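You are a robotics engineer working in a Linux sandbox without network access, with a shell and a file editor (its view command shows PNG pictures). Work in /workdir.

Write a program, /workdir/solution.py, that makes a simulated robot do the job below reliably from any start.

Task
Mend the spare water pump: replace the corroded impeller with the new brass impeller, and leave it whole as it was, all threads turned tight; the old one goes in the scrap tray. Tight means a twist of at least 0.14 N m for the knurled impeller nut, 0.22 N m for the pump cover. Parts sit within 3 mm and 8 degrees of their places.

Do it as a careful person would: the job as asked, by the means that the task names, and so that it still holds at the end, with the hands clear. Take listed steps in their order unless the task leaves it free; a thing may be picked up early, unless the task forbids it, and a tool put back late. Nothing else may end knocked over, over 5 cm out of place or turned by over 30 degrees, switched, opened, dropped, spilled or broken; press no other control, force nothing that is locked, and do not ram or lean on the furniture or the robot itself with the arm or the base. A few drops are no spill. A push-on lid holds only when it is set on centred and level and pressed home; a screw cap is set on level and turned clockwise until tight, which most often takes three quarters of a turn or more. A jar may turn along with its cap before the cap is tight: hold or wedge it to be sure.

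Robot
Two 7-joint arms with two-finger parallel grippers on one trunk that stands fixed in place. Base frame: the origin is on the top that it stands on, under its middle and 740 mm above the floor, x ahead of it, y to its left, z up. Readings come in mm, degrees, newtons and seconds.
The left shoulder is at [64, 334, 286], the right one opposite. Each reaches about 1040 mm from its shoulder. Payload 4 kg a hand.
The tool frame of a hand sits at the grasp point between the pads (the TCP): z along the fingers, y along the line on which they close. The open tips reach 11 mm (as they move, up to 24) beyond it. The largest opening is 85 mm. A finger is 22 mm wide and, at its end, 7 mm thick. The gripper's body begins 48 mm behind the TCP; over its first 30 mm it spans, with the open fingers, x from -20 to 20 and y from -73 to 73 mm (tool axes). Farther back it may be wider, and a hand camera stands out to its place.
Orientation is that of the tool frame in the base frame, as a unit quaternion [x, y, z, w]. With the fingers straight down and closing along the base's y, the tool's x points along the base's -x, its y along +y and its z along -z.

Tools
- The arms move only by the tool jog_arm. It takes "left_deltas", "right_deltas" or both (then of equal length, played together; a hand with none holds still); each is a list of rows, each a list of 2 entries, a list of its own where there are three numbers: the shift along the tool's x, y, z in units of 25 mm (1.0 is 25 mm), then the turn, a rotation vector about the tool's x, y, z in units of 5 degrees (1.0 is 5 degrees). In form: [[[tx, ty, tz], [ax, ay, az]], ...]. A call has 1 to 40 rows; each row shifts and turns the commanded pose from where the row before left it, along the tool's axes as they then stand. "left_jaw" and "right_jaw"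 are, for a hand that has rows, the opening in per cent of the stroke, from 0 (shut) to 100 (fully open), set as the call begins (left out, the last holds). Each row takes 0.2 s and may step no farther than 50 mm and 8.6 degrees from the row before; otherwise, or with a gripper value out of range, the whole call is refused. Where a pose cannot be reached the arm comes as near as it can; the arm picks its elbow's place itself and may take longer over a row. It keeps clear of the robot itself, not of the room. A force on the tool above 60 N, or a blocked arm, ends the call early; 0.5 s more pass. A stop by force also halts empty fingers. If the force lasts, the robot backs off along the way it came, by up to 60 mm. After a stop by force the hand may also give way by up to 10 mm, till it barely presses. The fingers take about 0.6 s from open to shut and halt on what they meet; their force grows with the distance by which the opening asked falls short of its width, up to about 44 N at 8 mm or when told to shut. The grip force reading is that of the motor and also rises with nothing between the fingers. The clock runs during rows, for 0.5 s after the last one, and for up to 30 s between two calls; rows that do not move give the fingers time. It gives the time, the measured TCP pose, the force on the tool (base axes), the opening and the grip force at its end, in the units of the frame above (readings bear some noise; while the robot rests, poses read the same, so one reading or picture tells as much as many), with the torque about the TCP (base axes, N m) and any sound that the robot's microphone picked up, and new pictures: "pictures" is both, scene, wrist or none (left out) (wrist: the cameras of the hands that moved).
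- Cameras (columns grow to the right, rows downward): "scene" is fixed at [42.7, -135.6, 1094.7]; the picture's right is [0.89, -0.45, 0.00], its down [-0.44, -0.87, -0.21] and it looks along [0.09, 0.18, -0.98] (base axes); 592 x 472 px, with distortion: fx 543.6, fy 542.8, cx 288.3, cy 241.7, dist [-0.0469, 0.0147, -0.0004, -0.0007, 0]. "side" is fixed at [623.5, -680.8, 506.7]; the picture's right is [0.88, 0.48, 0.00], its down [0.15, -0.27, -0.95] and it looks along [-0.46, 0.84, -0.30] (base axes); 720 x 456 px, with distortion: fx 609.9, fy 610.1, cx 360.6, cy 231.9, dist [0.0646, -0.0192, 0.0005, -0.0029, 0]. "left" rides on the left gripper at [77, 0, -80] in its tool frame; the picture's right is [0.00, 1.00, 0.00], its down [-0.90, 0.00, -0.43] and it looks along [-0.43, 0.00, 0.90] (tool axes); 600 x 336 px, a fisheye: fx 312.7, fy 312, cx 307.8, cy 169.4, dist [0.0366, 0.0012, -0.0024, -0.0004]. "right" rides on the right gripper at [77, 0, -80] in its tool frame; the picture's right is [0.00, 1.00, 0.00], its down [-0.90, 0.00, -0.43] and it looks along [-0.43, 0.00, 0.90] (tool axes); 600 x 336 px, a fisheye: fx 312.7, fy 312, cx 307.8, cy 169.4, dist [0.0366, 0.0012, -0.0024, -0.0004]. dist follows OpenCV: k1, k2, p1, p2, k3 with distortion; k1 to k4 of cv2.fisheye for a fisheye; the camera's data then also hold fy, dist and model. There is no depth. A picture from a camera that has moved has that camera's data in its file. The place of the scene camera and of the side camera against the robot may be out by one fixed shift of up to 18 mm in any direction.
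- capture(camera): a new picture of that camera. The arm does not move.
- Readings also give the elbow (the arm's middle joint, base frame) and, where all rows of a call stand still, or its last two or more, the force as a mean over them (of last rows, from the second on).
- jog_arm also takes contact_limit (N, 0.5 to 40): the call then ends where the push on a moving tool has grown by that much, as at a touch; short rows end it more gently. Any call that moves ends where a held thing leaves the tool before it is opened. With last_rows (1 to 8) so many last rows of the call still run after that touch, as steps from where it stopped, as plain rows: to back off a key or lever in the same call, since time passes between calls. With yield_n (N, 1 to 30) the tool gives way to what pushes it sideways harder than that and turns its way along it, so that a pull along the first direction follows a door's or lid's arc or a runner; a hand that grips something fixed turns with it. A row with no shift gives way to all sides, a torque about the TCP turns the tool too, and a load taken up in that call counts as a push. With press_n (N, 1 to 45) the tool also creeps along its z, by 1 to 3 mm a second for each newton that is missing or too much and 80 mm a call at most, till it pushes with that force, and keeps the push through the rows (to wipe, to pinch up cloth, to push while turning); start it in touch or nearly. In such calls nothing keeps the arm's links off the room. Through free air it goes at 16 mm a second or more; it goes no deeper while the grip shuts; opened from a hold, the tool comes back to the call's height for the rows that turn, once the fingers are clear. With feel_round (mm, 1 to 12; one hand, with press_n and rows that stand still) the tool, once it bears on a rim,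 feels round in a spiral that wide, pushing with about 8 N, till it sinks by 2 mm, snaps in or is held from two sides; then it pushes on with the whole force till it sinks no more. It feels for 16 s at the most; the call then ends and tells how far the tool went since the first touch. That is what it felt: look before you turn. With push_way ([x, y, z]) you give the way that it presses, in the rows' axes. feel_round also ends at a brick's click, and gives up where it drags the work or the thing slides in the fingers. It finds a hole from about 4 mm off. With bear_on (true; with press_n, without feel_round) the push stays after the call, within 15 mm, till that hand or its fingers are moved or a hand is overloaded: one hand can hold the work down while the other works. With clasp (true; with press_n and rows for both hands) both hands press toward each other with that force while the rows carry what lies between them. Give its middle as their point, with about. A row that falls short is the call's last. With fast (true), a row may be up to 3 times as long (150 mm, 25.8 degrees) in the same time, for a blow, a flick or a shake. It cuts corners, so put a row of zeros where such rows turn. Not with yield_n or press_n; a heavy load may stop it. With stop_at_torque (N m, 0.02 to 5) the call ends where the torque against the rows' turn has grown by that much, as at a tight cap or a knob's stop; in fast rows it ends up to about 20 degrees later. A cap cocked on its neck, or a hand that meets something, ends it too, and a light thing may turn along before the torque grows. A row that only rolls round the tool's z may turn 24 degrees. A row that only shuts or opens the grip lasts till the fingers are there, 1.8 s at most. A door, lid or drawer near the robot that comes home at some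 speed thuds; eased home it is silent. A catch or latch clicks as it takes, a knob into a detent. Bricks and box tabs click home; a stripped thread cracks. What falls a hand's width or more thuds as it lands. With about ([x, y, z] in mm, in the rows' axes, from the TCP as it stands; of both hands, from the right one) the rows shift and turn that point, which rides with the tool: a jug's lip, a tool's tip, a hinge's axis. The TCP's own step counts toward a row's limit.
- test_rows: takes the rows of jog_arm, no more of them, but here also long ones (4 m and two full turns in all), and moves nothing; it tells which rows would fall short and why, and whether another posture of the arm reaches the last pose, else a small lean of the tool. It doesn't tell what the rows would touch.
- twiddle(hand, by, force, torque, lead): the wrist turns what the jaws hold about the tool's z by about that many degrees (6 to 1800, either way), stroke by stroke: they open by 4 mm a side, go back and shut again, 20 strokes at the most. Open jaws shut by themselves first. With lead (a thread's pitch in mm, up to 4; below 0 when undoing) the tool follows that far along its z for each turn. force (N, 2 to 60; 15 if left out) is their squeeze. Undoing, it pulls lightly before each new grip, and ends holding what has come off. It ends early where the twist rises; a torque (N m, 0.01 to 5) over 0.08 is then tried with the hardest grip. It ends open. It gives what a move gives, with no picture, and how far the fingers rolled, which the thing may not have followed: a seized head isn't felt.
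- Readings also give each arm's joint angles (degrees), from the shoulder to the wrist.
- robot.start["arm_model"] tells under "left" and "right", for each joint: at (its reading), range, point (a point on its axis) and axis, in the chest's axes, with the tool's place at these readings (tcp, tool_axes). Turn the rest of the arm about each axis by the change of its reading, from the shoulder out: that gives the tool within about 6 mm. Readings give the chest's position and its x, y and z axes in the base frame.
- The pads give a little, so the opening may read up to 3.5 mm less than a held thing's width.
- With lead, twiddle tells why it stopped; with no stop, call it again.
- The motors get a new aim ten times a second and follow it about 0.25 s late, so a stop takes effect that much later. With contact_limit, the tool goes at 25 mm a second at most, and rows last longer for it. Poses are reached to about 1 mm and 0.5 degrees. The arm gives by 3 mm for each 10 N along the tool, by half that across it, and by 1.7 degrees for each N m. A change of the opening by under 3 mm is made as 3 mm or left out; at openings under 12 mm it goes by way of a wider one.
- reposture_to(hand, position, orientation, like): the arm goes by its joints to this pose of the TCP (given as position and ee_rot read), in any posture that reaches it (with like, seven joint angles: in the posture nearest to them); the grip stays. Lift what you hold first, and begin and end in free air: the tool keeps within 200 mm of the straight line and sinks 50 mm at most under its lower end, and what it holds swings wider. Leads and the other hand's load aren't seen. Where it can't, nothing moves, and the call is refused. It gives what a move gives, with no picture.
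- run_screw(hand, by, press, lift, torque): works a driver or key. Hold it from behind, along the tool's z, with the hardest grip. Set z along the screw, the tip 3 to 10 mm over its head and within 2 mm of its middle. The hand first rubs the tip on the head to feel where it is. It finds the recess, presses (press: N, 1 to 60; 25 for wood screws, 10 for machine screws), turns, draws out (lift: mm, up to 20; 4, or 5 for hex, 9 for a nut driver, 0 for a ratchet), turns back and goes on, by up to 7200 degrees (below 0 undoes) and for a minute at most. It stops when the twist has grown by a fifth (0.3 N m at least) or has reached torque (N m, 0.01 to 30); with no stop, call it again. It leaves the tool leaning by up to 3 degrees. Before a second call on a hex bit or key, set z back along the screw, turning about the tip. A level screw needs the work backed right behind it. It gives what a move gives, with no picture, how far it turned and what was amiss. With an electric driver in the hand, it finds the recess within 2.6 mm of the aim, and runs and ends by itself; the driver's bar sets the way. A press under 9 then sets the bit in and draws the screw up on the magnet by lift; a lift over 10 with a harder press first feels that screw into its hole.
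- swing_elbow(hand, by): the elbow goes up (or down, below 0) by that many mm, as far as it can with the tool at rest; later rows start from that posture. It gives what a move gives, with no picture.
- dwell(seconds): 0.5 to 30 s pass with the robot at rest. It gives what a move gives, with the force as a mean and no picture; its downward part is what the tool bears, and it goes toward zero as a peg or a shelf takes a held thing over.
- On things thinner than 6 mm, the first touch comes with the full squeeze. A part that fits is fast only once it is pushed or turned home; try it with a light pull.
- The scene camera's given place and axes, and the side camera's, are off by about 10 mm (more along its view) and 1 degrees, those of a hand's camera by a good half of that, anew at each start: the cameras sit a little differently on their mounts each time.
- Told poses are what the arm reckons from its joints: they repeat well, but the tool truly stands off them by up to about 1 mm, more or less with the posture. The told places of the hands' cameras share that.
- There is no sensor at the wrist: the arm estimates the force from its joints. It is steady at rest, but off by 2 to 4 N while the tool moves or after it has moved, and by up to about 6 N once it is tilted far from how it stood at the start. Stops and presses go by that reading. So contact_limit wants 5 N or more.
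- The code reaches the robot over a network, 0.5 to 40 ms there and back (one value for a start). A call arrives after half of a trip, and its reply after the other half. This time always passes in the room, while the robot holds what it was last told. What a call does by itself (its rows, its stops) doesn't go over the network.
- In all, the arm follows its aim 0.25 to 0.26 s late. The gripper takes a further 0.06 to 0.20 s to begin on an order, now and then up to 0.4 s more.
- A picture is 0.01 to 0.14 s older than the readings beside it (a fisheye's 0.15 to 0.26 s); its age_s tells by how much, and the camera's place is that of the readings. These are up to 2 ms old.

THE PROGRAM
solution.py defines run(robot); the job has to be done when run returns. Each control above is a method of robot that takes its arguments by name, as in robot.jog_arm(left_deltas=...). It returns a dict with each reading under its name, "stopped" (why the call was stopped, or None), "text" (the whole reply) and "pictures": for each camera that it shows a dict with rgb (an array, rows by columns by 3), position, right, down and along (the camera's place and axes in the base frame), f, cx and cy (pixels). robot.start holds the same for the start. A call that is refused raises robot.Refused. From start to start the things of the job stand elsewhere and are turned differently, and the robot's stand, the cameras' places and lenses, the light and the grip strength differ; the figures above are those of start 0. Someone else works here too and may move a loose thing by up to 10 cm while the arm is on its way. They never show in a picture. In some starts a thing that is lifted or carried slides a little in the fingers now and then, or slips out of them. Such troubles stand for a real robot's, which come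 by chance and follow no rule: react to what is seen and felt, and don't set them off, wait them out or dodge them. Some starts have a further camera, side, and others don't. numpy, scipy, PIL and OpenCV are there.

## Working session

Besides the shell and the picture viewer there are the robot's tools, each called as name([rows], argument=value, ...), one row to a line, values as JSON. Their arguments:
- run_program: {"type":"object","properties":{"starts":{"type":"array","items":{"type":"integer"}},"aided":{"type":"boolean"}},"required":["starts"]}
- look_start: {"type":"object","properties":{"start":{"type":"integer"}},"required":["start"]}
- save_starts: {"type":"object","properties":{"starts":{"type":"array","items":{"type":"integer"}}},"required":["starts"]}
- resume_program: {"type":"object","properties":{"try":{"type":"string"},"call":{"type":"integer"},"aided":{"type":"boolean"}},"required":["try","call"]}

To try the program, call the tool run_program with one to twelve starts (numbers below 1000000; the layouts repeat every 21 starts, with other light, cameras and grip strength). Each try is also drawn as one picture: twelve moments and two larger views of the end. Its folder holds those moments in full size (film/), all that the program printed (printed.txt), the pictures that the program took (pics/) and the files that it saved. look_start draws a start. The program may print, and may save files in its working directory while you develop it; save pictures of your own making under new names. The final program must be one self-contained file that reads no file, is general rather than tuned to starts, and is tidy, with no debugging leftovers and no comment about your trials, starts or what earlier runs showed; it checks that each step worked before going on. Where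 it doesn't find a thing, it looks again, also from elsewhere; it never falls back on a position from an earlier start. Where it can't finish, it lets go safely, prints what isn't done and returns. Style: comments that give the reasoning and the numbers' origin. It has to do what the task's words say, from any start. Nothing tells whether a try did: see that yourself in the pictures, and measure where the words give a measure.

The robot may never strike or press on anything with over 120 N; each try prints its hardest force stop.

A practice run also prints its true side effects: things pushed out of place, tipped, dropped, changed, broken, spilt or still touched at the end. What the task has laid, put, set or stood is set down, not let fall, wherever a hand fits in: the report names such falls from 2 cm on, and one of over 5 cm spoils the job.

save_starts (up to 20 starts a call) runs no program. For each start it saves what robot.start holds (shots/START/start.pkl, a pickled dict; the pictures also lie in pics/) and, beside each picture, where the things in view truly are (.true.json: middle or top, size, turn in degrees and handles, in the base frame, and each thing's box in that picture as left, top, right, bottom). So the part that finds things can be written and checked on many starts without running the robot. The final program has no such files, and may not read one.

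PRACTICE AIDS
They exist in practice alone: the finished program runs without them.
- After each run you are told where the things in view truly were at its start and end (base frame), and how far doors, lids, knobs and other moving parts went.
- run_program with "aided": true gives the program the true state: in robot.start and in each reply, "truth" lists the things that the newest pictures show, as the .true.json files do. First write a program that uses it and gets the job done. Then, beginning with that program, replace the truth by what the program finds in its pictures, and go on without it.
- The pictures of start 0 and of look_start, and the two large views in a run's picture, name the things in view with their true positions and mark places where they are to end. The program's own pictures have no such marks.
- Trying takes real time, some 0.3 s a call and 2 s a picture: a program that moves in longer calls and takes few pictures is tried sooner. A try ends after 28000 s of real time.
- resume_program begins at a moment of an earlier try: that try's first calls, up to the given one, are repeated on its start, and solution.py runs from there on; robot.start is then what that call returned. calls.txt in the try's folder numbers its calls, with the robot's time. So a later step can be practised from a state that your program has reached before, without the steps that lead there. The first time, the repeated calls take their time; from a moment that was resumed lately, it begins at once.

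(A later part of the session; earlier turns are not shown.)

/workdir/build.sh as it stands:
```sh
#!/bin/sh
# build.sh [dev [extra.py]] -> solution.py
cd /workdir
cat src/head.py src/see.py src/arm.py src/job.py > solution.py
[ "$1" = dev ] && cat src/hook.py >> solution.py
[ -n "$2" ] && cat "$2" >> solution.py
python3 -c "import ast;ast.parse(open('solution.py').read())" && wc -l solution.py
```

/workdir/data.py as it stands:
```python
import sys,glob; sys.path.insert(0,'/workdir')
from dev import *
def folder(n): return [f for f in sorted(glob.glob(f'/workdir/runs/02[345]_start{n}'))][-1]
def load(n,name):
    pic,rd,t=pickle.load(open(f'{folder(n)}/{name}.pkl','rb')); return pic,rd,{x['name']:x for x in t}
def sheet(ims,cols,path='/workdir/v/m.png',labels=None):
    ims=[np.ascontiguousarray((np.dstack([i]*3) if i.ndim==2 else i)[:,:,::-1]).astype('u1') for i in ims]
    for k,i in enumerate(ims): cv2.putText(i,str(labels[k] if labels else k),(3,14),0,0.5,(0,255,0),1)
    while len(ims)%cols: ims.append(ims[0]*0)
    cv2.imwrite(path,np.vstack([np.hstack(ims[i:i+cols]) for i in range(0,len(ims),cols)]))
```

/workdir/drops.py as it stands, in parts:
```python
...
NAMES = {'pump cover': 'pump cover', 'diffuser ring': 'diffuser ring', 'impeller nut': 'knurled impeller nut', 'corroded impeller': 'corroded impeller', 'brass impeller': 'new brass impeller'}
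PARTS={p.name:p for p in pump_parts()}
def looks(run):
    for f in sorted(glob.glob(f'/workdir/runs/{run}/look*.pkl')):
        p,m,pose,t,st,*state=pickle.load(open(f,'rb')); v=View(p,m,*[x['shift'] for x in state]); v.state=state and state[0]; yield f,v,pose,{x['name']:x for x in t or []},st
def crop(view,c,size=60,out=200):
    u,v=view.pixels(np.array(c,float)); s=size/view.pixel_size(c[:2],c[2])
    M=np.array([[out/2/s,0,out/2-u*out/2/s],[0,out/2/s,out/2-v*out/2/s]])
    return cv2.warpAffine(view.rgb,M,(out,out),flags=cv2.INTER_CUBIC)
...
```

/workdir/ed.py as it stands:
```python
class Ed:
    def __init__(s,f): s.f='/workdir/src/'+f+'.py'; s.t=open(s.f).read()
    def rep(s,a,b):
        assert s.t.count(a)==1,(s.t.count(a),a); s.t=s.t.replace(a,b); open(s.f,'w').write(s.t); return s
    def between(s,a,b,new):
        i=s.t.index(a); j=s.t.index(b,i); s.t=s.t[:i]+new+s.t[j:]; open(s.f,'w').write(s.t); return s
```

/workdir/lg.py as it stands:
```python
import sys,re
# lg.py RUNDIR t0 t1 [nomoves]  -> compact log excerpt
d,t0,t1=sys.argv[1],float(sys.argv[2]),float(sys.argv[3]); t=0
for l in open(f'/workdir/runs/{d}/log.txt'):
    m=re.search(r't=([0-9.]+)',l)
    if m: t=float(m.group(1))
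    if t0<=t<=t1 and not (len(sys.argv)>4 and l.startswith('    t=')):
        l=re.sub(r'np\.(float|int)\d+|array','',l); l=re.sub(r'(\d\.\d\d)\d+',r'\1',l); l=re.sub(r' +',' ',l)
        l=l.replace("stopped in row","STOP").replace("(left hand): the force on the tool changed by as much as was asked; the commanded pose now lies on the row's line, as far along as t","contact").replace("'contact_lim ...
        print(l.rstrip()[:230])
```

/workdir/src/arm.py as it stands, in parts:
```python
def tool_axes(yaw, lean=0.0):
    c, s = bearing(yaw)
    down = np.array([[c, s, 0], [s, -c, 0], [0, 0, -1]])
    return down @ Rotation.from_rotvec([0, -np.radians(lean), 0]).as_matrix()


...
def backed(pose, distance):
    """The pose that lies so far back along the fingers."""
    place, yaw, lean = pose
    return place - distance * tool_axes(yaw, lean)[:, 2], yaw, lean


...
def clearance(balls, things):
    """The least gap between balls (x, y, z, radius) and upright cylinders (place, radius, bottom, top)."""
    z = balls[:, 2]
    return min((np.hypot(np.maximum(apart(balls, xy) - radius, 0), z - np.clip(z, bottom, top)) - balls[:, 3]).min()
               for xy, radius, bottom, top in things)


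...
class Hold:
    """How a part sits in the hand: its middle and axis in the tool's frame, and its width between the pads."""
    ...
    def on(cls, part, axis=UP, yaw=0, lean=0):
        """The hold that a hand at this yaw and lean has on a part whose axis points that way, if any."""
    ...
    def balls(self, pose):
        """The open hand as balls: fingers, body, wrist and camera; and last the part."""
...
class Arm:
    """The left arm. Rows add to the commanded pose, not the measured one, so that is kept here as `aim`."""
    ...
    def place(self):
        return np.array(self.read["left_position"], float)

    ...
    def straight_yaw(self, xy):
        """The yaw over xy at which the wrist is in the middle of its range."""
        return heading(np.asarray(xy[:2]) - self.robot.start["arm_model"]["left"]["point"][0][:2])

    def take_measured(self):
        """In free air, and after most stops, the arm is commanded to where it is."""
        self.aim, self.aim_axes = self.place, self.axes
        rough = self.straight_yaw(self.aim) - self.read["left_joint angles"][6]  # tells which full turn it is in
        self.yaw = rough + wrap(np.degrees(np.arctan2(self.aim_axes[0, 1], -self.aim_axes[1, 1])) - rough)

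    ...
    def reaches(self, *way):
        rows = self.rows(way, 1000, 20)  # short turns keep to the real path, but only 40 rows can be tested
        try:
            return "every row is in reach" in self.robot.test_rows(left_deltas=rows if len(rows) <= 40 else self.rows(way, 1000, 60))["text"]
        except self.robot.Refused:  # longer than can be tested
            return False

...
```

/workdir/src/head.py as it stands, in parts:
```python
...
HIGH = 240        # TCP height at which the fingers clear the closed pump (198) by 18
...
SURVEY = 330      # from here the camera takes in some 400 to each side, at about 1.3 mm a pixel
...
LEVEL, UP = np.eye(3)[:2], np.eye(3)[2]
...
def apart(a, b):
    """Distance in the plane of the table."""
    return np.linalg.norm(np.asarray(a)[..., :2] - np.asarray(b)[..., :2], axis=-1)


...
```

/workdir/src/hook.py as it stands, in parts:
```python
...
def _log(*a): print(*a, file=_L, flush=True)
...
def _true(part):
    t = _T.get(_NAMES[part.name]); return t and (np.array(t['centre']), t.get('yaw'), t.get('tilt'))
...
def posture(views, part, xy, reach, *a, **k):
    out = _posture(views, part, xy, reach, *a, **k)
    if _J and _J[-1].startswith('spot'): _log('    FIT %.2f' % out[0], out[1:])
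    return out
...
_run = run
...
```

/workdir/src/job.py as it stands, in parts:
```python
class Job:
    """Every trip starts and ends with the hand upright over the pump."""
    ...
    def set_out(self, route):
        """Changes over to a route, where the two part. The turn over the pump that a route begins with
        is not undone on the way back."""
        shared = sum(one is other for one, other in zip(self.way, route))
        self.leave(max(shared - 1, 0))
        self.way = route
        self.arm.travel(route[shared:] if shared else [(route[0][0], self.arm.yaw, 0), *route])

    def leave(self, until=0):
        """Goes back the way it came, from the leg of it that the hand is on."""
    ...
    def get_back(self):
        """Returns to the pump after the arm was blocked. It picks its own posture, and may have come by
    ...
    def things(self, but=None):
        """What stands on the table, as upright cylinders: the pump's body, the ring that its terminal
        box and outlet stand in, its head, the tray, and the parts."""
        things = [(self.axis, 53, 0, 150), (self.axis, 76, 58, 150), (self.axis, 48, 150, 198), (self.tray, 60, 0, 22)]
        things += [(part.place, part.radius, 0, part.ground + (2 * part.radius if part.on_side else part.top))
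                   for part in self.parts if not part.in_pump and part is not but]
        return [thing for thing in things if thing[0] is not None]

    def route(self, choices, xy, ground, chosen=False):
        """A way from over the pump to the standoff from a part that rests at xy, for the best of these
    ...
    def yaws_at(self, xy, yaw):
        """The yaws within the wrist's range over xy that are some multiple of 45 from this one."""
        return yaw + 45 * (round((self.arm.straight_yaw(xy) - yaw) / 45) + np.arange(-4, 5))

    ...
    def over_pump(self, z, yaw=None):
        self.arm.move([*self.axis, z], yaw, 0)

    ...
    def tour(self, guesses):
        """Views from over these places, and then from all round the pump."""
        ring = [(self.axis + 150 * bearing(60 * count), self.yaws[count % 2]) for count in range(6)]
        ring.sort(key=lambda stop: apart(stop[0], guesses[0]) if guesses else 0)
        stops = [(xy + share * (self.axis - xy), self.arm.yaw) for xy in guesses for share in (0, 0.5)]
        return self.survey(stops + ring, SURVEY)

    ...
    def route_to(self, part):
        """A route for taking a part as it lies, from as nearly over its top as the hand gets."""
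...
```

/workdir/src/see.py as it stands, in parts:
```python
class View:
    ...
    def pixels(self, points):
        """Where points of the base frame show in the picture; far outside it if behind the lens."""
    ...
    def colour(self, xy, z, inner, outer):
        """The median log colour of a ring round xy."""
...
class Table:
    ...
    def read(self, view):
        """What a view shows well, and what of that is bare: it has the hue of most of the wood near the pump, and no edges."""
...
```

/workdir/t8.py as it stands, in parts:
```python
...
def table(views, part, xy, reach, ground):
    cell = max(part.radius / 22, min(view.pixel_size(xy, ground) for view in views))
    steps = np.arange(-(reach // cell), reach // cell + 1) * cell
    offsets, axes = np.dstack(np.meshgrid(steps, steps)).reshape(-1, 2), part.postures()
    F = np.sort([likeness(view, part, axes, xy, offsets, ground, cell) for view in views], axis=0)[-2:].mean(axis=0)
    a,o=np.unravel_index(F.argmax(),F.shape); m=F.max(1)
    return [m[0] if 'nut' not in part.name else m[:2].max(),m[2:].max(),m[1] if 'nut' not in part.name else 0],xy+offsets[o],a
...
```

```bash
cd /workdir && python3 - <<'E'
import sys; sys.path.insert(0,'/workdir')
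from ed import Ed
h=Ed('hook')
h.between('_reaches = Arm.reaches','def _look','''class _Proxy:
    def __init__(s, r): s._r = r
    def __getattr__(s, n): return getattr(s._r, n)
    def test_rows(s, **k):
        _N['reach'] += 1; r = s._r.test_rows(**k); t = r['text']
        _WHY.append('ok' if 'every row is in reach' in t else 'arm' if 'other arm' in t else 'body' if "robot's body" in t else 'joint' if 'at its end' in t else 'other'); _TXT[:] = [t]
        return r
_WHY = []; _TXT = []
''')
h.rep("'tests', _N['reach'] - n)","'tests', {w: _WHY[n:].count(w) for w in set(_WHY[n:])})")
h.rep("    try: _run(robot)","    try: _run(_Proxy(robot))")
h.rep("""g={r['left_finger_force']}", (r""","""g={r['left_finger_force']}", 'J=%s E=%s' % (np.round(r['left_joint angles']).astype(int).tolist(), r['left_elbow'][2]) if len(rows) > 6 else '', (r""")
E
cat > x_map.py <<'E'

# ---- experiment: where can a part be picked; does the posture drift (dev only)
def _steps(self):
    arm = self.arm; key = round(_true(self.new)[0][0]) if _true(self.new) else 0
    def state(tag): print(tag, np.round(arm.read['left_joint angles']).astype(int).tolist(), np.round(arm.read['left_elbow']), 'stroke', [arm.reaches((np.r_[self.axis, 190], y, 0)) for y in self.yaws])
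    def chart(part):
        part.in_pump = False; self.new.in_pump = True; t0 = time.time(); n = _N['reach']
        for dy in range(200, -241, -40):
            line = ''
            for dx in range(-240, 241, 40):
                xy = self.axis + [dx, dy]; part.place = xy; part.yaw = 10
                if apart(xy, self.axis) < 60 + part.radius or apart(xy, (60, -330)) < 50 + part.radius or apart(xy, (0, 0)) < 45 + part.radius or xy[1] < -385 or xy[0] > 345 or apart(xy, self.tray) < 60: line += '  .'; continue
                k = len(_WHY); out = self.route_to(part); why = _WHY[k:]
                line += ' %2d' % abs(out[0][-1][2]) if out else '  C' if not why else '  ' + max(set(why), key=why.count)[0].upper()
            print('%5d' % (self.axis[1] + dy), line)
        print('x from', round(self.axis[0] - 240), part.name, 'tests', _N['reach'] - n, 'real', round(time.time() - t0))
    def trips():
        part = self.diffuser; rng = np.random.default_rng(1); self.over_pump(HIGH, np.mean(self.yaws)); state('home'); done = 0
        spots = list(islice(self.table.spots(self.things(), 35, self.axis), 12))
        for _ in range(200):
            xy = spots[rng.integers(len(spots))]; lean = rng.choice([38, -38]); yaw = arm.straight_yaw(xy) + rng.choice([-1, 1]) * rng.uniform(100, 200)
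            out = self.route([(Hold.on(part, UP, yaw, lean), yaw, lean)], xy, 0, True)
            if out:
                try: self.set_out(out[0]); self.leave()
                except Blocked: print('blocked'); self.get_back()
                try: self.over_pump(HIGH, np.mean(self.yaws))
                except Blocked: print('blocked at hub')
                state(f'trip {xy} {yaw:.0f} {lean}')
                if done % 2: arm.read = self.robot.swing_elbow(hand='left', by=200); state('   swung'); _log(arm.read['text'])
                done += 1
                if done > 7: break
    def go():
        for view in self.tour([]): pass
        x = round(self.new.place[0] / 4); t = tuple(np.round(_true(self.new)[0][:2]).astype(int))
        if t in ((262, -32), (209, -305)): trips()
        else: chart(self.nut if t in ((254, -56), (205, -289)) else self.diffuser)
    return [('fold', self.fold_right_arm), ('pump', self.find_pump), ('tray', self.find_tray), ('brass', self.find_impeller), ('go', go)]
Job.steps = _steps
E
./build.sh dev x_map.py; python3 lg.py 035_start111 950 1050 x | grep -v LOOK | cut -c1-170 | head -30
```

```text
1452 solution.py
 !! seat Slip('(dropped impeller nut)')
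 !! refit Slip('(dropped impeller nut)')
> recover:impeller nut t=954
>> find_part:impeller nut t=957
 PART None [ 15.5 -139.4] g7 tilt 90 yaw -90 False true (([ 91., -77., 10.]), -25.0, 90) WRONG cpu 9.3
 PART None [ 15.5 -139.4] g7 tilt 90 yaw -90 False true (([ 91., -77., 10.]), -25.0, 90) WRONG cpu 9.3
> refit:impeller nut t=972
>> pick:impeller nut t=972
 ROUTE [ 15.5 -139.4] slant -52 None tests 0
 ROUTE [ 15.5 -139.4] slant -70 None tests 0
 ROUTE [ 15.5 -139.4] slant -90 None tests 0
 ROUTE [ 15.5 -139.4] slant -110 None tests 0
 ROUTE [ 15.5 -139.4] slant -128 None tests 0
 ROUTE [ 15.5 -139.4] slant -90 None tests 0
 ROUTE [ 15.5 -139.4] slant -110 None tests 0
 ROUTE [ 15.5 -139.4] slant -128 None tests 0
>>> find_part:impeller nut t=972
>>>> search_head:impeller nut t=1036
 = search_head []
 PART None [ 16.7 -140.7] g14 tilt 90 yaw -90 False true (([ 91., -77., 10.]), -25.0, 90) WRONG cpu 46.6
 ROUTE [ 16.7 -140.7] slant -52 None tests 0
 ROUTE [ 16.7 -140.7] slant -70 None tests 0
 ROUTE [ 16.7 -140.7] slant -90 None tests 0
 ROUTE [ 16.7 -140.7] slant -110 None tests 0
 ROUTE [ 16.7 -140.7] slant -128 None tests 0
 ROUTE [ 16.7 -140.7] slant -90 None tests 0
 ROUTE [ 16.7 -140.7] slant -110 None tests 0
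 ROUTE [ 16.7 -140.7] slant -128 None tests 0
>>> find_part:impeller nut t=1044
```

run_program(starts=[105,106,110,104,109,111], aided=true)

```text
start 105: the program ran to its end; ended at 149 s after 228 calls; force stops 0; side effects: none; picture: runs/036_start105/film.png
truly, at the start (base frame, mm): new brass impeller middle [262.0, -32.0, 12.0], turned 66.0 degrees; pump cover middle [150.0, -130.0, 169.0], turned 90.0 degrees; scrap tray top [130.0, 60.0, 4.0], turned 0.0 degrees
truly, at the end (base frame, mm): new brass impeller middle [262.0, -32.0, 12.0], turned 66.0 degrees; pump cover middle [150.0, -130.0, 169.0], turned 90.0 degrees; scrap tray top [130.0, 60.0, 4.0], turned 0.0 degrees; scrap tray middle [130.0, 60.0, 11.0], turned 90.0 degrees; yoke middle [145.0, 236.0, 19.0], turned 90.0 degrees
home [69, 26, -15, 87, 7, 68, -10] [131. 163. 666.] stroke [True, True]
trip [ -50.6 -208.5] 59 38 [103, 27, 37, 88, -17, 70, 12] [ 23. 138. 658.] stroke [True, True]
trip [ -50.6 -208.5] 62 38 [103, 27, 38, 88, -17, 70, 12] [ 21. 137. 658.] stroke [True, True]
   swung [97, 26, 27, 88, -12, 69, 7] [ 44. 145. 664.] stroke [True, True]
trip [ 219.4 -288.5] 51 38 [97, 26, 27, 88, -12, 69, 7] [ 43. 145. 663.] stroke [True, True]
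The pump is mended.
t=149 | {'reach': 153, 'look': 17}

start 106: the program ran to its end; ended at 213 s after 4352 calls; force stops 0; side effects: none; picture: runs/036_start106/film.png
truly, at the start (base frame, mm): new brass impeller middle [254.0, -56.0, 12.0], turned 65.0 degrees; pump cover middle [150.0, -130.0, 169.0], turned 90.0 degrees; scrap tray top [130.0, 60.0, 4.0], turned 0.0 degrees
truly, at the end (base frame, mm): new brass impeller middle [254.0, -56.0, 12.0], turned 65.0 degrees; pump cover middle [150.0, -130.0, 169.0], turned 90.0 degrees; scrap tray top [130.0, 60.0, 4.0], turned 0.0 degrees; scrap tray middle [130.0, 60.0, 11.0], turned 90.0 degrees; leaflet middle [-211.0, -18.0, 133.0], turned 75.0 degrees; yoke middle [145.0, 236.0, 19.0], turned 90.0 degrees
   69   0 20  B  0  C  .  .  .  0  0  0  .  .
   29  20 20  .  .  C  .  .  C  0  0  0  .  .
  -10  20  .  .  .  B  C  C  0  0  0  0  .  .
  -50  20 20  .  B  B 20 20 20 20  0  0  .  .
  -90   0  0  0  0  B  .  .  . 20  0  0  .  .
 -130   0  0  0 20 20  .  .  . 20 20  0  .  .
 -170   0  0  0  0 20  .  .  . 20  0  0  .  .
 -210   0  0  0  0  A  A  A 20 20  0  0  .  .
 -250   0  0  0 20  A  A  A  0  0  0  0  .  .
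 -290   0  0 20  .  . 38 20  0  0  0  0  .  .
 -330   0 20 20  .  .  . 20  0  0  0  0  .  .
 -370   0 20  A  .  .  A 20  0  0 20 20  .  .
x from -89 impeller nut tests 4213 real 3730
The pump is mended.
t=111 | {'reach': 4288, 'look': 17}

start 110: the program ran to its end; ended at 140 s after 1922 calls; force stops 0; side effects: none; picture: runs/036_start110/film.png
truly, at the start (base frame, mm): new brass impeller middle [287.0, -67.0, 12.0], turned 85.0 degrees; pump cover middle [150.0, -130.0, 169.0], turned 90.0 degrees; scrap tray top [130.0, 60.0, 4.0], turned 0.0 degrees
truly, at the end (base frame, mm): new brass impeller middle [287.0, -67.0, 12.0], turned 85.0 degrees; pump cover middle [150.0, -130.0, 169.0], turned 90.0 degrees; scrap tray top [130.0, 60.0, 4.0], turned 0.0 degrees; scrap tray middle [130.0, 60.0, 11.0], turned 90.0 degrees; leaflet middle [-213.0, -16.0, 133.0], turned 84.0 degrees; yoke middle [145.0, 236.0, 19.0], turned 90.0 degrees
   71   0  0  .  .  C  .  .  .  0  0  0  .  .
   31  20  .  .  .  .  .  .  C  0  0  0  .  .
   -8  38  .  .  .  .  C 20  0  0  0  0  .  .
  -48  20  .  .  .  B  .  .  . 20  0  0  .  .
  -88   0  0  0  0  .  .  .  .  .  0  0  .  .
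 -128   0  0  0 20  .  .  .  .  . 20  0  .  .
 -168   0  0  0  0  .  .  .  .  .  0  0  .  .
 -208   0  0  0 20  A  .  .  . 20  0  0  .  .
 -248   0  0  0 20  .  A  J  0  0  0  0  .  .
 -288   0  0  .  .  .  . 20  0  0  0  0  .  .
 -328   0 20  .  .  .  . 20  0  0  0  0  .  .
 -368   0 20  .  .  .  . 20  0  0 20 20  .  .
x from -90 diffuser ring tests 1783 real 1431
The pump is mended.
t=108 | {'reach': 1858, 'look': 17}

start 104: the program ran to its end; ended at 79 s after 211 calls; force stops 0; side effects: none; picture: runs/036_start104/film.png
truly, at the start (base frame, mm): new brass impeller middle [209.0, -305.0, 12.0], turned 0.0 degrees; pump cover middle [20.0, -200.0, 169.0], turned 0.0 degrees; scrap tray top [210.0, -180.0, 4.0], turned -90.0 degrees; leaflet middle [364.0, 90.0, 133.0], turned 16.0 degrees; yoke middle [386.0, -195.0, 19.0], turned 0.0 degrees; small enamel cup middle [490.0, -230.0, 17.0], turned 0.0 degrees; feed auger middle [465.0, -324.0, 24.0], turned 0.0 degrees
truly, at the end (base frame, mm): new brass impeller middle [209.0, -305.0, 12.0], turned 0.0 degrees; pump cover middle [20.0, -200.0, 169.0], turned 0.0 degrees; scrap tray top [210.0, -180.0, 4.0], turned -90.0 degrees; scrap tray middle [210.0, -180.0, 11.0], turned 0.0 degrees; yoke middle [386.0, -195.0, 19.0], turned 0.0 degrees
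home [89, 33, -9, 74, 5, 73, -128] [ 70. 101. 639.] stroke [True, True]
The pump is mended.
t=75 | {'reach': 154, 'look': 15}

start 109: the program ran to its end; ended at 182 s after 2498 calls; force stops 0; side effects: none; picture: runs/036_start109/film.png
truly, at the start (base frame, mm): new brass impeller middle [205.0, -289.0, 12.0], turned -4.0 degrees; pump cover middle [20.0, -200.0, 169.0], turned 0.0 degrees; scrap tray top [210.0, -180.0, 4.0], turned -90.0 degrees; leaflet middle [294.0, 67.0, 133.0], turned 18.0 degrees
truly, at the end (base frame, mm): new brass impeller middle [205.0, -289.0, 12.0], turned -4.0 degrees; pump cover middle [20.0, -200.0, 169.0], turned 0.0 degrees; scrap tray top [210.0, -180.0, 4.0], turned -90.0 degrees; scrap tray middle [210.0, -180.0, 11.0], turned 0.0 degrees; leaflet middle [294.0, 67.0, 133.0], turned 18.0 degrees; yoke middle [386.0, -195.0, 19.0], turned 0.0 degrees
    0  20 20 20 20  B  .  . 20  0  0  0  0  0
  -39  20 20 20 20 20  .  .  0  0  0  0  0  0
  -79   0  0  0  0  0  B  B  0  0  0  0  0  0
 -119   0  0  0  0 20  B  B 20 20  0  C  C  0
 -159   0  0  0  0 20  .  .  . 20  C  .  .  .
 -199   0  0  0 20 20  .  .  . 20  C  .  .  .
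 -239   0  0  0  0 20  .  .  .  A  0  C  .  0
 -279   0  0  0  0 20  A  A  .  A 20  0  0  0
 -319  20  0  0  0 20 20  .  .  . 20  0  0  0
 -359  20 20  0  0 20 38  .  .  . 20  0  0  0
 -399   .  .  .  .  .  .  .  .  .  .  .  .  .
 -439   .  .  .  .  .  .  .  .  .  .  .  .  .
x from -219 impeller nut tests 2359 real 4316
The pump is mended.
t=81 | {'reach': 2438, 'look': 16}

start 111: the program ran to its end; ended at 157 s after 1897 calls; force stops 0; side effects: none; picture: runs/036_start111/film.png
truly, at the start (base frame, mm): new brass impeller middle [185.0, -283.0, 12.0], turned -2.0 degrees; pump cover middle [20.0, -200.0, 169.0], turned 0.0 degrees; scrap tray top [210.0, -180.0, 4.0], turned -90.0 degrees; leaflet middle [322.0, 116.0, 133.0], turned -8.0 degrees
truly, at the end (base frame, mm): new brass impeller middle [185.0, -283.0, 12.0], turned -2.0 degrees; pump cover middle [20.0, -200.0, 169.0], turned 0.0 degrees; scrap tray top [210.0, -180.0, 4.0], turned -90.0 degrees; scrap tray middle [210.0, -180.0, 11.0], turned 0.0 degrees; yoke middle [386.0, -195.0, 19.0], turned 0.0 degrees
    0  20 20 20 20  .  .  .  .  0  0  0  0  0
  -40  20 20 20 20  .  .  .  .  0  0  0  0  0
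  -80   0  0  0  0 20  B  B  0  0  0  0  0  0
 -120   0  0  0  0  B  .  .  . 20 20  C  C  0
 -160   0  0  0  0  .  .  .  .  .  C  .  .  .
 -200   0  0  0 20  .  .  .  .  . 20  .  .  .
 -240   0  0  0  0  .  .  .  .  .  0  C  .  0
 -280   0  0  0  0 20  .  .  .  . 20  0  0  0
 -320  20  0  0  0 38  .  .  .  .  .  0  0  0
 -360  20 20 20  0 20  A  .  .  .  .  0  0  0
 -400   .  .  .  .  .  .  .  .  .  .  .  .  .
 -440   .  .  .  .  .  .  .  .  .  .  .  .  .
x from -221 diffuser ring tests 1758 real 2835
The pump is mended.
t=78 | {'reach': 1837, 'look': 16}
```

```bash
cd /workdir
cat > t11.py <<'E'
from drops import *
ims=[];lab=[];p=PARTS['impeller nut']
for f,v,pose,t,st in looks('035_start111'):
    if 955<v.state['t']<1040 and pose[0][2]>300:
        for c in ([91,-77,10],[15.5,-139.4,18]):
            r=posture([v],p,np.array(c[:2],float),8,c[2]-11 if c[2]>11 else 0)
            ims.append(crop(v,c,45,180)); lab.append(f"{f[-7:-4]} {r[0]:.2f}")
        print(f[-7:-4],pose)
sheet(ims,8,labels=lab)
E
python3 t11.py
```

```text
069 (array([  19.8, -199.9,  330. ]), np.float64(30.0), 0)
070 (array([  20.08, -199.93,  330.  ]), np.float64(30.0), 0)
071 (array([  15.46, -139.43,  330.  ]), np.float64(30.0), 0)
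072 (array([  17.91, -169.69,  330.  ]), np.float64(30.0), 0)
073 (array([-54.64, -70.06, 330.  ]), np.float64(-60.0), 0)
074 (array([ 95.36, -70.  , 330.  ]), np.float64(75.0), 0)
075 (array([-129.64, -199.96,  330.  ]), np.float64(30.0), 0)
076 (array([ 170.36, -199.9 ,  330.  ]), np.float64(-15.0), 0)
077 (array([ -49.02, -295.97,  330.4 ]), np.float64(-15.0), 0)
```

View /workdir/v/m.png

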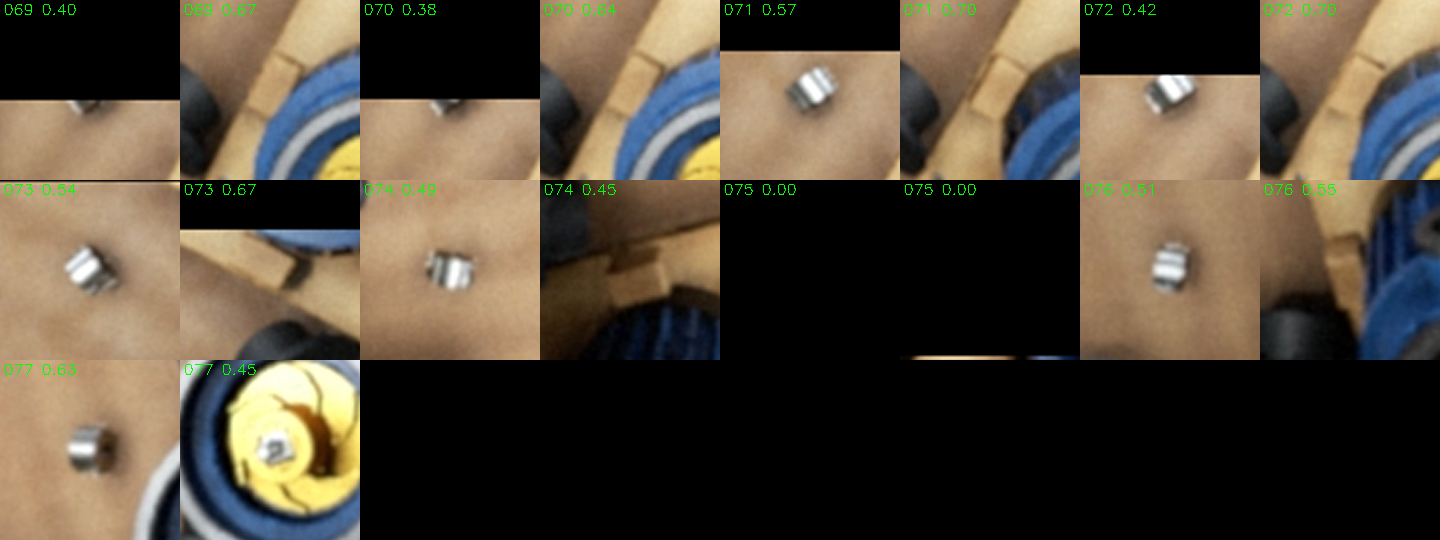

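```bash
cd /workdir && cat > t12.py <<'E'
from drops import *
import collections
R=collections.defaultdict(list)
for d in sorted(glob.glob('/workdir/runs/03[345]_*')):
    run=d.split('/')[-1]
    for f,v,pose,t,st in looks(run):
        if not v.state or v.state['axis'] is None: continue
        for n,p in PARTS.items():
            x=t.get(NAMES[n])
            if not x: continue
            c=np.array(x['centre'],float)
            if not(0<c[2]<60) or apart(c,v.place)>1.2*v.place[2] or apart(c,v.state['axis'])<75: continue
            u=v.pixels(c)
            if not(15<u[0]<585 and 15<u[1]<(336 if pose[0][2]<200 else 230)): continue
            # skip those behind the pump
            ray=np.linspace(v.place,c,40)
            if ((apart(ray,v.state['axis'])<62)&(ray[:,2]<200)).any(): continue
            col=v.colour(c[:2],c[2],0.3*p.radius,0.8*p.radius)
            R[n,0 if x['tilt']<40 else 1 if x['tilt']<150 else 2,pose[0][2]<200].append((*col,*[bool(q.colour(*col)) for q in PARTS.values()]))
for k in sorted(R):
    a=np.array(R[k]); r,g,b=a[:,:3].T; q=lambda z:np.percentile(z,[2,10,50,90,98]).round(2).tolist()
    print(k,len(a),'pass',a[:,3:].mean(0).round(2).tolist(),'r-b',q(r-b),'g-r',q(g-r),'g',q(g))
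E
time python3 t12.py
```

```text
('brass impeller', 0, np.False_) 159 pass [0.0, 0.0, 0.13, 0.0, 0.99] r-b [0.12, 0.34, 0.81, 1.27, 1.48] g-r [-0.39, -0.32, -0.16, -0.04, -0.01] g [4.31, 4.57, 5.18, 5.53, 5.57]
('brass impeller', 0, np.True_) 49 pass [0.0, 0.04, 0.02, 0.0, 0.96] r-b [0.3, 0.74, 1.16, 1.46, 1.68] g-r [-0.55, -0.42, -0.29, -0.14, -0.09] g [3.73, 4.27, 4.63, 5.23, 5.31]
('brass impeller', 1, np.False_) 32 pass [0.0, 0.0, 0.0, 0.0, 1.0] r-b [0.72, 0.76, 1.25, 1.53, 1.56] g-r [-0.44, -0.41, -0.35, -0.24, -0.23] g [4.08, 4.41, 4.67, 5.03, 5.09]
('brass impeller', 1, np.True_) 6 pass [0.0, 0.0, 0.0, 0.0, 1.0] r-b [0.87, 0.9, 1.16, 1.24, 1.29] g-r [-0.33, -0.32, -0.28, -0.25, -0.25] g [4.29, 4.32, 4.67, 4.94, 4.98]
('corroded impeller', 0, np.False_) 295 pass [0.46, 1.0, 1.0, 1.0, 0.0] r-b [-0.1, -0.09, -0.05, 0.04, 0.1] g-r [0.16, 0.2, 0.26, 0.29, 0.31] g [4.2, 4.29, 4.47, 4.63, 4.7]
('corroded impeller', 0, np.True_) 39 pass [0.23, 1.0, 0.74, 0.97, 0.0] r-b [-0.11, -0.09, -0.01, 0.08, 0.16] g-r [0.09, 0.18, 0.22, 0.29, 0.33] g [3.54, 3.62, 4.02, 4.5, 4.58]
('diffuser ring', 0, np.False_) 263 pass [0.01, 0.99, 0.51, 0.0, 0.0] r-b [-0.02, 0.01, 0.07, 0.13, 0.17] g-r [-0.11, -0.07, -0.03, 0.01, 0.03] g [2.75, 2.92, 3.81, 4.22, 4.4]
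('diffuser ring', 0, np.True_) 40 pass [0.02, 1.0, 0.12, 0.0, 0.0] r-b [-0.05, -0.0, 0.09, 0.17, 0.23] g-r [-0.16, -0.1, -0.04, 0.0, 0.03] g [2.83, 3.14, 3.46, 3.84, 4.21]
('diffuser ring', 1, np.False_) 102 pass [0.05, 1.0, 0.56, 0.0, 0.0] r-b [-0.06, -0.04, 0.03, 0.12, 0.16] g-r [-0.06, -0.04, -0.01, 0.03, 0.04] g [3.22, 3.28, 3.84, 4.13, 4.17]
('diffuser ring', 1, np.True_) 3 pass [0.0, 1.0, 0.0, 0.0, 0.0] r-b [0.0, 0.0, 0.02, 0.2, 0.24] g-r [-0.13, -0.11, 0.0, 0.03, 0.03] g [3.26, 3.27, 3.33, 3.68, 3.76]
('diffuser ring', 2, np.False_) 2 pass [0.0, 1.0, 1.0, 0.0, 0.0] r-b [0.1, 0.1, 0.1, 0.1, 0.1] g-r [-0.05, -0.05, -0.04, -0.04, -0.04] g [3.92, 3.93, 4.0, 4.08, 4.09]
('diffuser ring', 2, np.True_) 1 pass [0.0, 1.0, 1.0, 0.0, 0.0] r-b [0.14, 0.14, 0.14, 0.14, 0.14] g-r [-0.08, -0.08, -0.08, -0.08, -0.08] g [4.23, 4.23, 4.23, 4.23, 4.23]
('impeller nut', 0, np.False_) 91 pass [0.0, 0.11, 1.0, 0.0, 0.62] r-b [-0.01, 0.01, 0.05, 0.12, 0.15] g-r [-0.06, -0.05, -0.02, 0.0, 0.02] g [4.65, 4.79, 5.2, 5.51, 5.59]
('impeller nut', 0, np.True_) 44 pass [0.05, 0.73, 1.0, 0.02, 0.25] r-b [-0.1, -0.02, 0.05, 0.13, 0.21] g-r [-0.11, -0.06, -0.01, 0.02, 0.06] g [4.06, 4.13, 4.41, 5.53, 5.58]
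('impeller nut', 1, np.False_) 55 pass [0.0, 0.02, 1.0, 0.0, 0.73] r-b [-0.04, -0.03, 0.02, 0.07, 0.14] g-r [-0.06, -0.03, 0.0, 0.03, 0.04] g [4.83, 5.0, 5.16, 5.35, 5.38]
('impeller nut', 1, np.True_) 2 pass [0.0, 0.0, 1.0, 0.0, 0.5] r-b [0.06, 0.06, 0.08, 0.11, 0.11] g-r [-0.02, -0.02, -0.02, -0.02, -0.02] g [5.04, 5.05, 5.11, 5.17, 5.18]
('impeller nut', 2, np.False_) 29 pass [0.0, 1.0, 0.93, 0.0, 0.0] r-b [0.09, 0.11, 0.15, 0.22, 0.25] g-r [-0.08, -0.07, -0.04, -0.02, -0.01] g [3.74, 3.92, 4.47, 4.55, 4.66]
('impeller nut', 2, np.True_) 3 pass [0.0, 1.0, 1.0, 0.0, 0.0] r-b [0.12, 0.14, 0.26, 0.29, 0.3] g-r [-0.13, -0.12, -0.09, -0.03, -0.02] g [4.12, 4.19, 4.56, 4.69, 4.72]
('pump cover', 0, np.False_) 295 pass [1.0, 0.0, 0.03, 0.0, 0.0] r-b [-1.08, -1.05, -0.92, -0.56, -0.35] g-r [0.19, 0.31, 0.56, 0.65, 0.68] g [3.44, 3.8, 4.49, 4.71, 5.04]
('pump cover', 0, np.True_) 58 pass [0.97, 0.17, 0.17, 0.02, 0.0] r-b [-1.13, -1.04, -0.85, -0.27, -0.03] g-r [0.01, 0.16, 0.5, 0.62, 0.65] g [3.32, 3.62, 4.19, 4.68, 4.83]
('pump cover', 2, np.False_) 54 pass [1.0, 0.0, 0.0, 0.0, 0.0] r-b [-1.18, -1.11, -0.93, -0.68, -0.45] g-r [0.13, 0.29, 0.5, 0.64, 0.69] g [2.77, 3.12, 4.17, 4.38, 4.44]
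('pump cover', 2, np.True_) 2 pass [1.0, 0.0, 0.0, 0.0, 0.0] r-b [-0.62, -0.61, -0.52, -0.44, -0.42] g-r [0.21, 0.22, 0.26, 0.31, 0.32] g [3.78, 3.8, 3.93, 4.06, 4.09]
real	0m1.943s
user	0m1.223s
sys	0m0.436s
```

```bash
cd /workdir && cat > x_post.py <<'E'

# ---- experiment: posture drift; reach into the tight corners (dev only)
def _steps(self):
    arm = self.arm
    def state(tag): print(tag, np.round(arm.read['left_joint angles']).astype(int).tolist(), np.round(arm.read['left_elbow']), 'stroke', [arm.reaches((np.r_[self.axis, 190], y, 0)) for y in self.yaws])
    def trips(swing):
        self.over_pump(HIGH, np.mean(self.yaws)); state('home'); home = list(arm.read['left_joint angles'])
        for p, yaw, lean in (((290, -266, 110), -135, -38), ((279.5, 86, 110), 90, 38), ((276, 17, 110), -86, 20), ((320, -3, 100), 139, -38), ((294, 15, 110), 4, 0), ((320, -3, 100), 139, -38)):
            p = np.array(p, float); low = backed((p, yaw, lean), 40)
            way = [(np.r_[self.axis, 225], np.clip(yaw, *self.yaws), 0), (np.r_[low[0][:2], 225], yaw, lean), low, (p, yaw, lean)]
            try: self.set_out(way); self.leave()
            except Blocked: print('blocked'); self.get_back()
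            state(f'trip {yaw} {lean}')
            if swing: arm.read = self.robot.swing_elbow(hand='left', by=400); state('   swung'); _log(arm.read['text'])
        if not swing:
            arm.read = self.robot.swing_elbow(hand='left', by=400); state('   swung'); print(arm.read['text'][:300])
            self.over_pump(SURVEY)
            arm.read = self.robot.reposture_to(hand='left', position=[*map(float, self.axis), SURVEY], like=home, orientation=Rotation.from_matrix(tool_axes(np.mean(self.yaws))).as_quat().tolist()); arm.take_measured(); state('   reposture')
    def corners(places):
        part = self.nut; things = self.things()[:1]
        for xy in places:
            xy = np.array(xy, float); out = []
            for lean in (38, -38, -55, -70):
                for yaw in self.yaws_at(xy, 10)[:8]:
                    hold = Hold.on(part, UP, yaw, lean); rest = hold.pose(xy, 0, yaw, lean); gap = clearance(hold.balls(rest)[:-1], self.things()[:2])
                    if clearance(hold.balls(rest)[:-1], things) < -3 or gap < -15: continue
                    far = backed(rest, 150); far = (np.r_[far[0][:2], max(far[0][2], 125)], yaw, lean)
                    ok = arm.reaches((np.r_[self.axis, 240], np.clip(yaw, *self.yaws), 0), (np.r_[far[0][:2], 240], yaw, lean), far, rest)
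                    if ok: out.append(f'{lean}/{yaw:.0f}(g{gap:.0f})')
                    elif 'nother posture of the arm reaches' in _TXT[0] and 'no other' not in _TXT[0].lower(): out.append(f'[{lean}/{yaw:.0f}]')
            print(xy, *out)
        print(_TXT[0][:400])
    def go():
        t = tuple(np.round(_true(self.new)[0][:2]).astype(int))
        if t == (262, -32): trips(False)
        elif t == (288, -93): trips(True)
        elif t == (254, -56): corners([(146, -242), (110, -250), (150, -210)])
        elif t == (287, -67): corners([(110, -210), (70, -210), (70, -90), (70, -50)])
        elif t == (205, -289): corners([(20, -280), (-19, -289), (100, -240)])
        else: corners([(20, -120), (-15, -100), (60, -120), (20, -80)])
    return [('fold', self.fold_right_arm), ('pump', self.find_pump), ('tray', self.find_tray), ('brass', self.find_impeller), ('go', go)]
Job.steps = _steps
E
./build.sh dev x_post.py
```

```text
1456 solution.py
```

run_program(starts=[105,101,106,110,109,111], aided=true)

```text
start 105: the program ran to its end; ended at 118 s after 139 calls; force stops 0; side effects: none; picture: runs/037_start105/film.png
truly, at the start (base frame, mm): new brass impeller middle [262.0, -32.0, 12.0], turned 66.0 degrees; pump cover middle [150.0, -130.0, 169.0], turned 90.0 degrees; scrap tray top [130.0, 60.0, 4.0], turned 0.0 degrees
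truly, at the end (base frame, mm): new brass impeller middle [262.0, -32.0, 12.0], turned 66.0 degrees; pump cover middle [150.0, -130.0, 169.0], turned 90.0 degrees; scrap tray top [130.0, 60.0, 4.0], turned 0.0 degrees; scrap tray middle [130.0, 60.0, 11.0], turned 90.0 degrees
home [110, 30, 48, 89, -23, 72, 17] [ -4. 128. 649.] stroke [True, True]
trip -135 -38 [78, 25, -1, 90, 1, 65, 55] [102. 155. 666.] stroke [True, True]
trip 90 38 [40, 48, -77, 88, -134, -82, 24] [303. 142. 574.] stroke [False, True]
trip -86 20 [39, 57, -90, 88, -124, -91, 140] [339. 122. 522.] stroke [False, True]
trip 139 -38 [42, 42, -68, 88, -140, -77, 30] [274. 151. 601.] stroke [False, True]
trip 4 0 [40, 47, -76, 88, -134, -81, 58] [299. 144. 578.] stroke [False, True]
trip 139 -38 [42, 42, -67, 88, -141, -77, 30] [272. 152. 603.] stroke [False, True]
   swung [66, 27, -20, 88, -170, -66, 55] [143. 158. 661.] stroke [False, True]
time_s: 106.1
left_position: [149.2, -129.0, 224.9]
left_ee_rot: [0.947, 0.322, -0.001, -0.001]
left_ft_force: [0.2, 0.1, 0.2]
left_ft_torque: [-0.07, 0.19, -0.12]
left_width: 85.0
left_finger_force: 0.1
left_joint angles: [65.9, 27.2, -19.6, 88.4, -170.5, -66.1, 55.2]
left_elbow: [143.0, 158.0, 661
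   reposture [105, 24, 41, 76, -16, 85, 10] [ 22. 157. 668.] stroke [True, True]
The pump is mended.
t=118 | {'reach': 83, 'look': 11}

start 101: the program ran to its end; ended at 111 s after 150 calls; force stops 0; side effects: none; picture: runs/037_start101/film.png
truly, at the start (base frame, mm): new brass impeller middle [288.0, -93.0, 12.0], turned 112.0 degrees; pump cover middle [150.0, -130.0, 169.0], turned 90.0 degrees; scrap tray top [130.0, 60.0, 4.0], turned 0.0 degrees
truly, at the end (base frame, mm): new brass impeller middle [288.0, -93.0, 12.0], turned 112.0 degrees; pump cover middle [150.0, -130.0, 169.0], turned 90.0 degrees; scrap tray top [130.0, 60.0, 4.0], turned 0.0 degrees; scrap tray middle [130.0, 60.0, 11.0], turned 90.0 degrees; leaflet middle [-189.0, 96.0, 133.0], turned 83.0 degrees; yoke middle [145.0, 236.0, 19.0], turned 90.0 degrees
home [70, 26, -12, 87, 6, 68, -8] [126. 163. 666.] stroke [True, True]
trip -135 -38 [45, 37, -56, 88, 31, 72, 29] [239. 160. 627.] stroke [True, True]
   swung [64, 27, -21, 88, 10, 66, 47] [148. 160. 660.] stroke [True, True]
trip 90 38 [54, 31, -40, 88, 21, 68, -134] [193. 161. 647.] stroke [True, True]
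   swung [71, 26, -11, 89, 5, 66, -120] [124. 157. 664.] stroke [True, True]
trip -86 20 [52, 32, -42, 88, 22, 69, -12] [200. 161. 645.] stroke [True, True]
   swung [64, 28, -21, 88, 10, 66, -2] [148. 159. 660.] stroke [True, True]
trip 139 -38 [89, 26, 16, 89, -7, 66, -109] [ 69. 146. 664.] stroke [True, True]
   swung [89, 26, 16, 89, -7, 66, -109] [ 69. 146. 664.] stroke [True, True]
trip 4 0 [70, 26, -13, 88, 6, 66, -88] [128. 156. 663.] stroke [True, True]
   swung [70, 26, -13, 89, 6, 66, -88] [128. 157. 663.] stroke [True, True]
trip 139 -38 [88, 26, 15, 89, -7, 66, -110] [ 71. 146. 664.] stroke [True, True]
   swung [88, 26, 15, 89, -7, 66, -110] [ 71. 146. 664.] stroke [True, True]
The pump is mended.
t=111 | {'reach': 91, 'look': 11}

start 106: the program ran to its end; ended at 53 s after 150 calls; force stops 0; side effects: none; picture: runs/037_start106/film.png
truly, at the start (base frame, mm): new brass impeller middle [254.0, -56.0, 12.0], turned 65.0 degrees; pump cover middle [150.0, -130.0, 169.0], turned 90.0 degrees; scrap tray top [130.0, 60.0, 4.0], turned 0.0 degrees
truly, at the end (base frame, mm): new brass impeller middle [254.0, -56.0, 12.0], turned 65.0 degrees; pump cover middle [150.0, -130.0, 169.0], turned 90.0 degrees; scrap tray top [130.0, 60.0, 4.0], turned 0.0 degrees; scrap tray middle [130.0, 60.0, 11.0], turned 90.0 degrees; leaflet middle [-211.0, -18.0, 133.0], turned 75.0 degrees; yoke middle [145.0, 236.0, 19.0], turned 90.0 degrees
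[ 146. -242.] [38/-35] [-38/-215] -70/-170(g-3)
[ 110. -250.]
[ 150. -210.] [38/-35]
left hand would fall short: row 7, 8, 9, 10, 11 (row 7: the arm would meet the other arm; short by 36.0 mm and 11.0 degrees; no clear posture reaches the last pose from here)
The pump is mended.
t=52 | {'reach': 110, 'look': 11}

start 110: the program ran to its end; ended at 55 s after 166 calls; force stops 0; side effects: none; picture: runs/037_start110/film.png
truly, at the start (base frame, mm): new brass impeller middle [287.0, -67.0, 12.0], turned 85.0 degrees; pump cover middle [150.0, -130.0, 169.0], turned 90.0 degrees; scrap tray top [130.0, 60.0, 4.0], turned 0.0 degrees
truly, at the end (base frame, mm): new brass impeller middle [287.0, -67.0, 12.0], turned 85.0 degrees; pump cover middle [150.0, -130.0, 169.0], turned 90.0 degrees; scrap tray top [130.0, 60.0, 4.0], turned 0.0 degrees; scrap tray middle [130.0, 60.0, 11.0], turned 90.0 degrees; leaflet middle [-213.0, -16.0, 133.0], turned 84.0 degrees; yoke middle [145.0, 236.0, 19.0], turned 90.0 degrees
[ 110. -210.]
[  70. -210.] [38/-215] [-38/-35] [-55/-35] [-70/-35]
[ 70. -90.] [-55/55]
[ 70. -50.]
left hand would fall short: row 8, 9, 10, 11 (row 8: the arm would meet the robot's body; short by 28.0 mm and 11.0 degrees; no clear posture reaches the last pose from here)
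The pump is mended.
t=54 | {'reach': 126, 'look': 11}

start 109: the program ran to its end; ended at 53 s after 144 calls; force stops 0; side effects: none; picture: runs/037_start109/film.png
truly, at the start (base frame, mm): new brass impeller middle [205.0, -289.0, 12.0], turned -4.0 degrees; pump cover middle [20.0, -200.0, 169.0], turned 0.0 degrees; scrap tray top [210.0, -180.0, 4.0], turned -90.0 degrees; leaflet middle [294.0, 67.0, 133.0], turned 18.0 degrees
truly, at the end (base frame, mm): new brass impeller middle [205.0, -289.0, 12.0], turned -4.0 degrees; pump cover middle [20.0, -200.0, 169.0], turned 0.0 degrees; scrap tray top [210.0, -180.0, 4.0], turned -90.0 degrees; scrap tray middle [210.0, -180.0, 11.0], turned 0.0 degrees; leaflet middle [294.0, 67.0, 133.0], turned 18.0 degrees; yoke middle [386.0, -195.0, 19.0], turned 0.0 degrees
[  20. -280.]
[ -19. -289.] [-38/10] [-70/-35]
[ 100. -240.] [38/10] -55/-170(g17) -55/-125(g-8) -70/-170(g17) -70/-125(g5)
every row is in reach
The pump is mended.
t=51 | {'reach': 104, 'look': 11}

start 111: the program ran to its end; ended at 53 s after 165 calls; force stops 0; side effects: none; picture: runs/037_start111/film.png
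truly, at the start (base frame, mm): new brass impeller middle [185.0, -283.0, 12.0], turned -2.0 degrees; pump cover middle [20.0, -200.0, 169.0], turned 0.0 degrees; scrap tray top [210.0, -180.0, 4.0], turned -90.0 degrees; leaflet middle [322.0, 116.0, 133.0], turned -8.0 degrees
truly, at the end (base frame, mm): new brass impeller middle [185.0, -283.0, 12.0], turned -2.0 degrees; pump cover middle [20.0, -200.0, 169.0], turned 0.0 degrees; scrap tray top [210.0, -180.0, 4.0], turned -90.0 degrees; scrap tray middle [210.0, -180.0, 11.0], turned 0.0 degrees; yoke middle [386.0, -195.0, 19.0], turned 0.0 degrees
[  20. -120.] -55/-170(g-10) -70/-170(g-3)
[ -15. -100.] [38/-170] [-38/10] [-55/10] [-70/10]
[  60. -120.] 38/10(g1) 38/55(g24) -38/-170(g-15) -38/-125(g-14) -55/-170(g12) -70/-170(g13)
[ 20. -80.]
left hand would fall short: row 4, 5, 6, 7 (row 4: the arm would meet the robot's body; short by 37.0 mm and 15.0 degrees; no clear posture reaches the last pose from here)
The pump is mended.
t=50 | {'reach': 125, 'look': 11}
```

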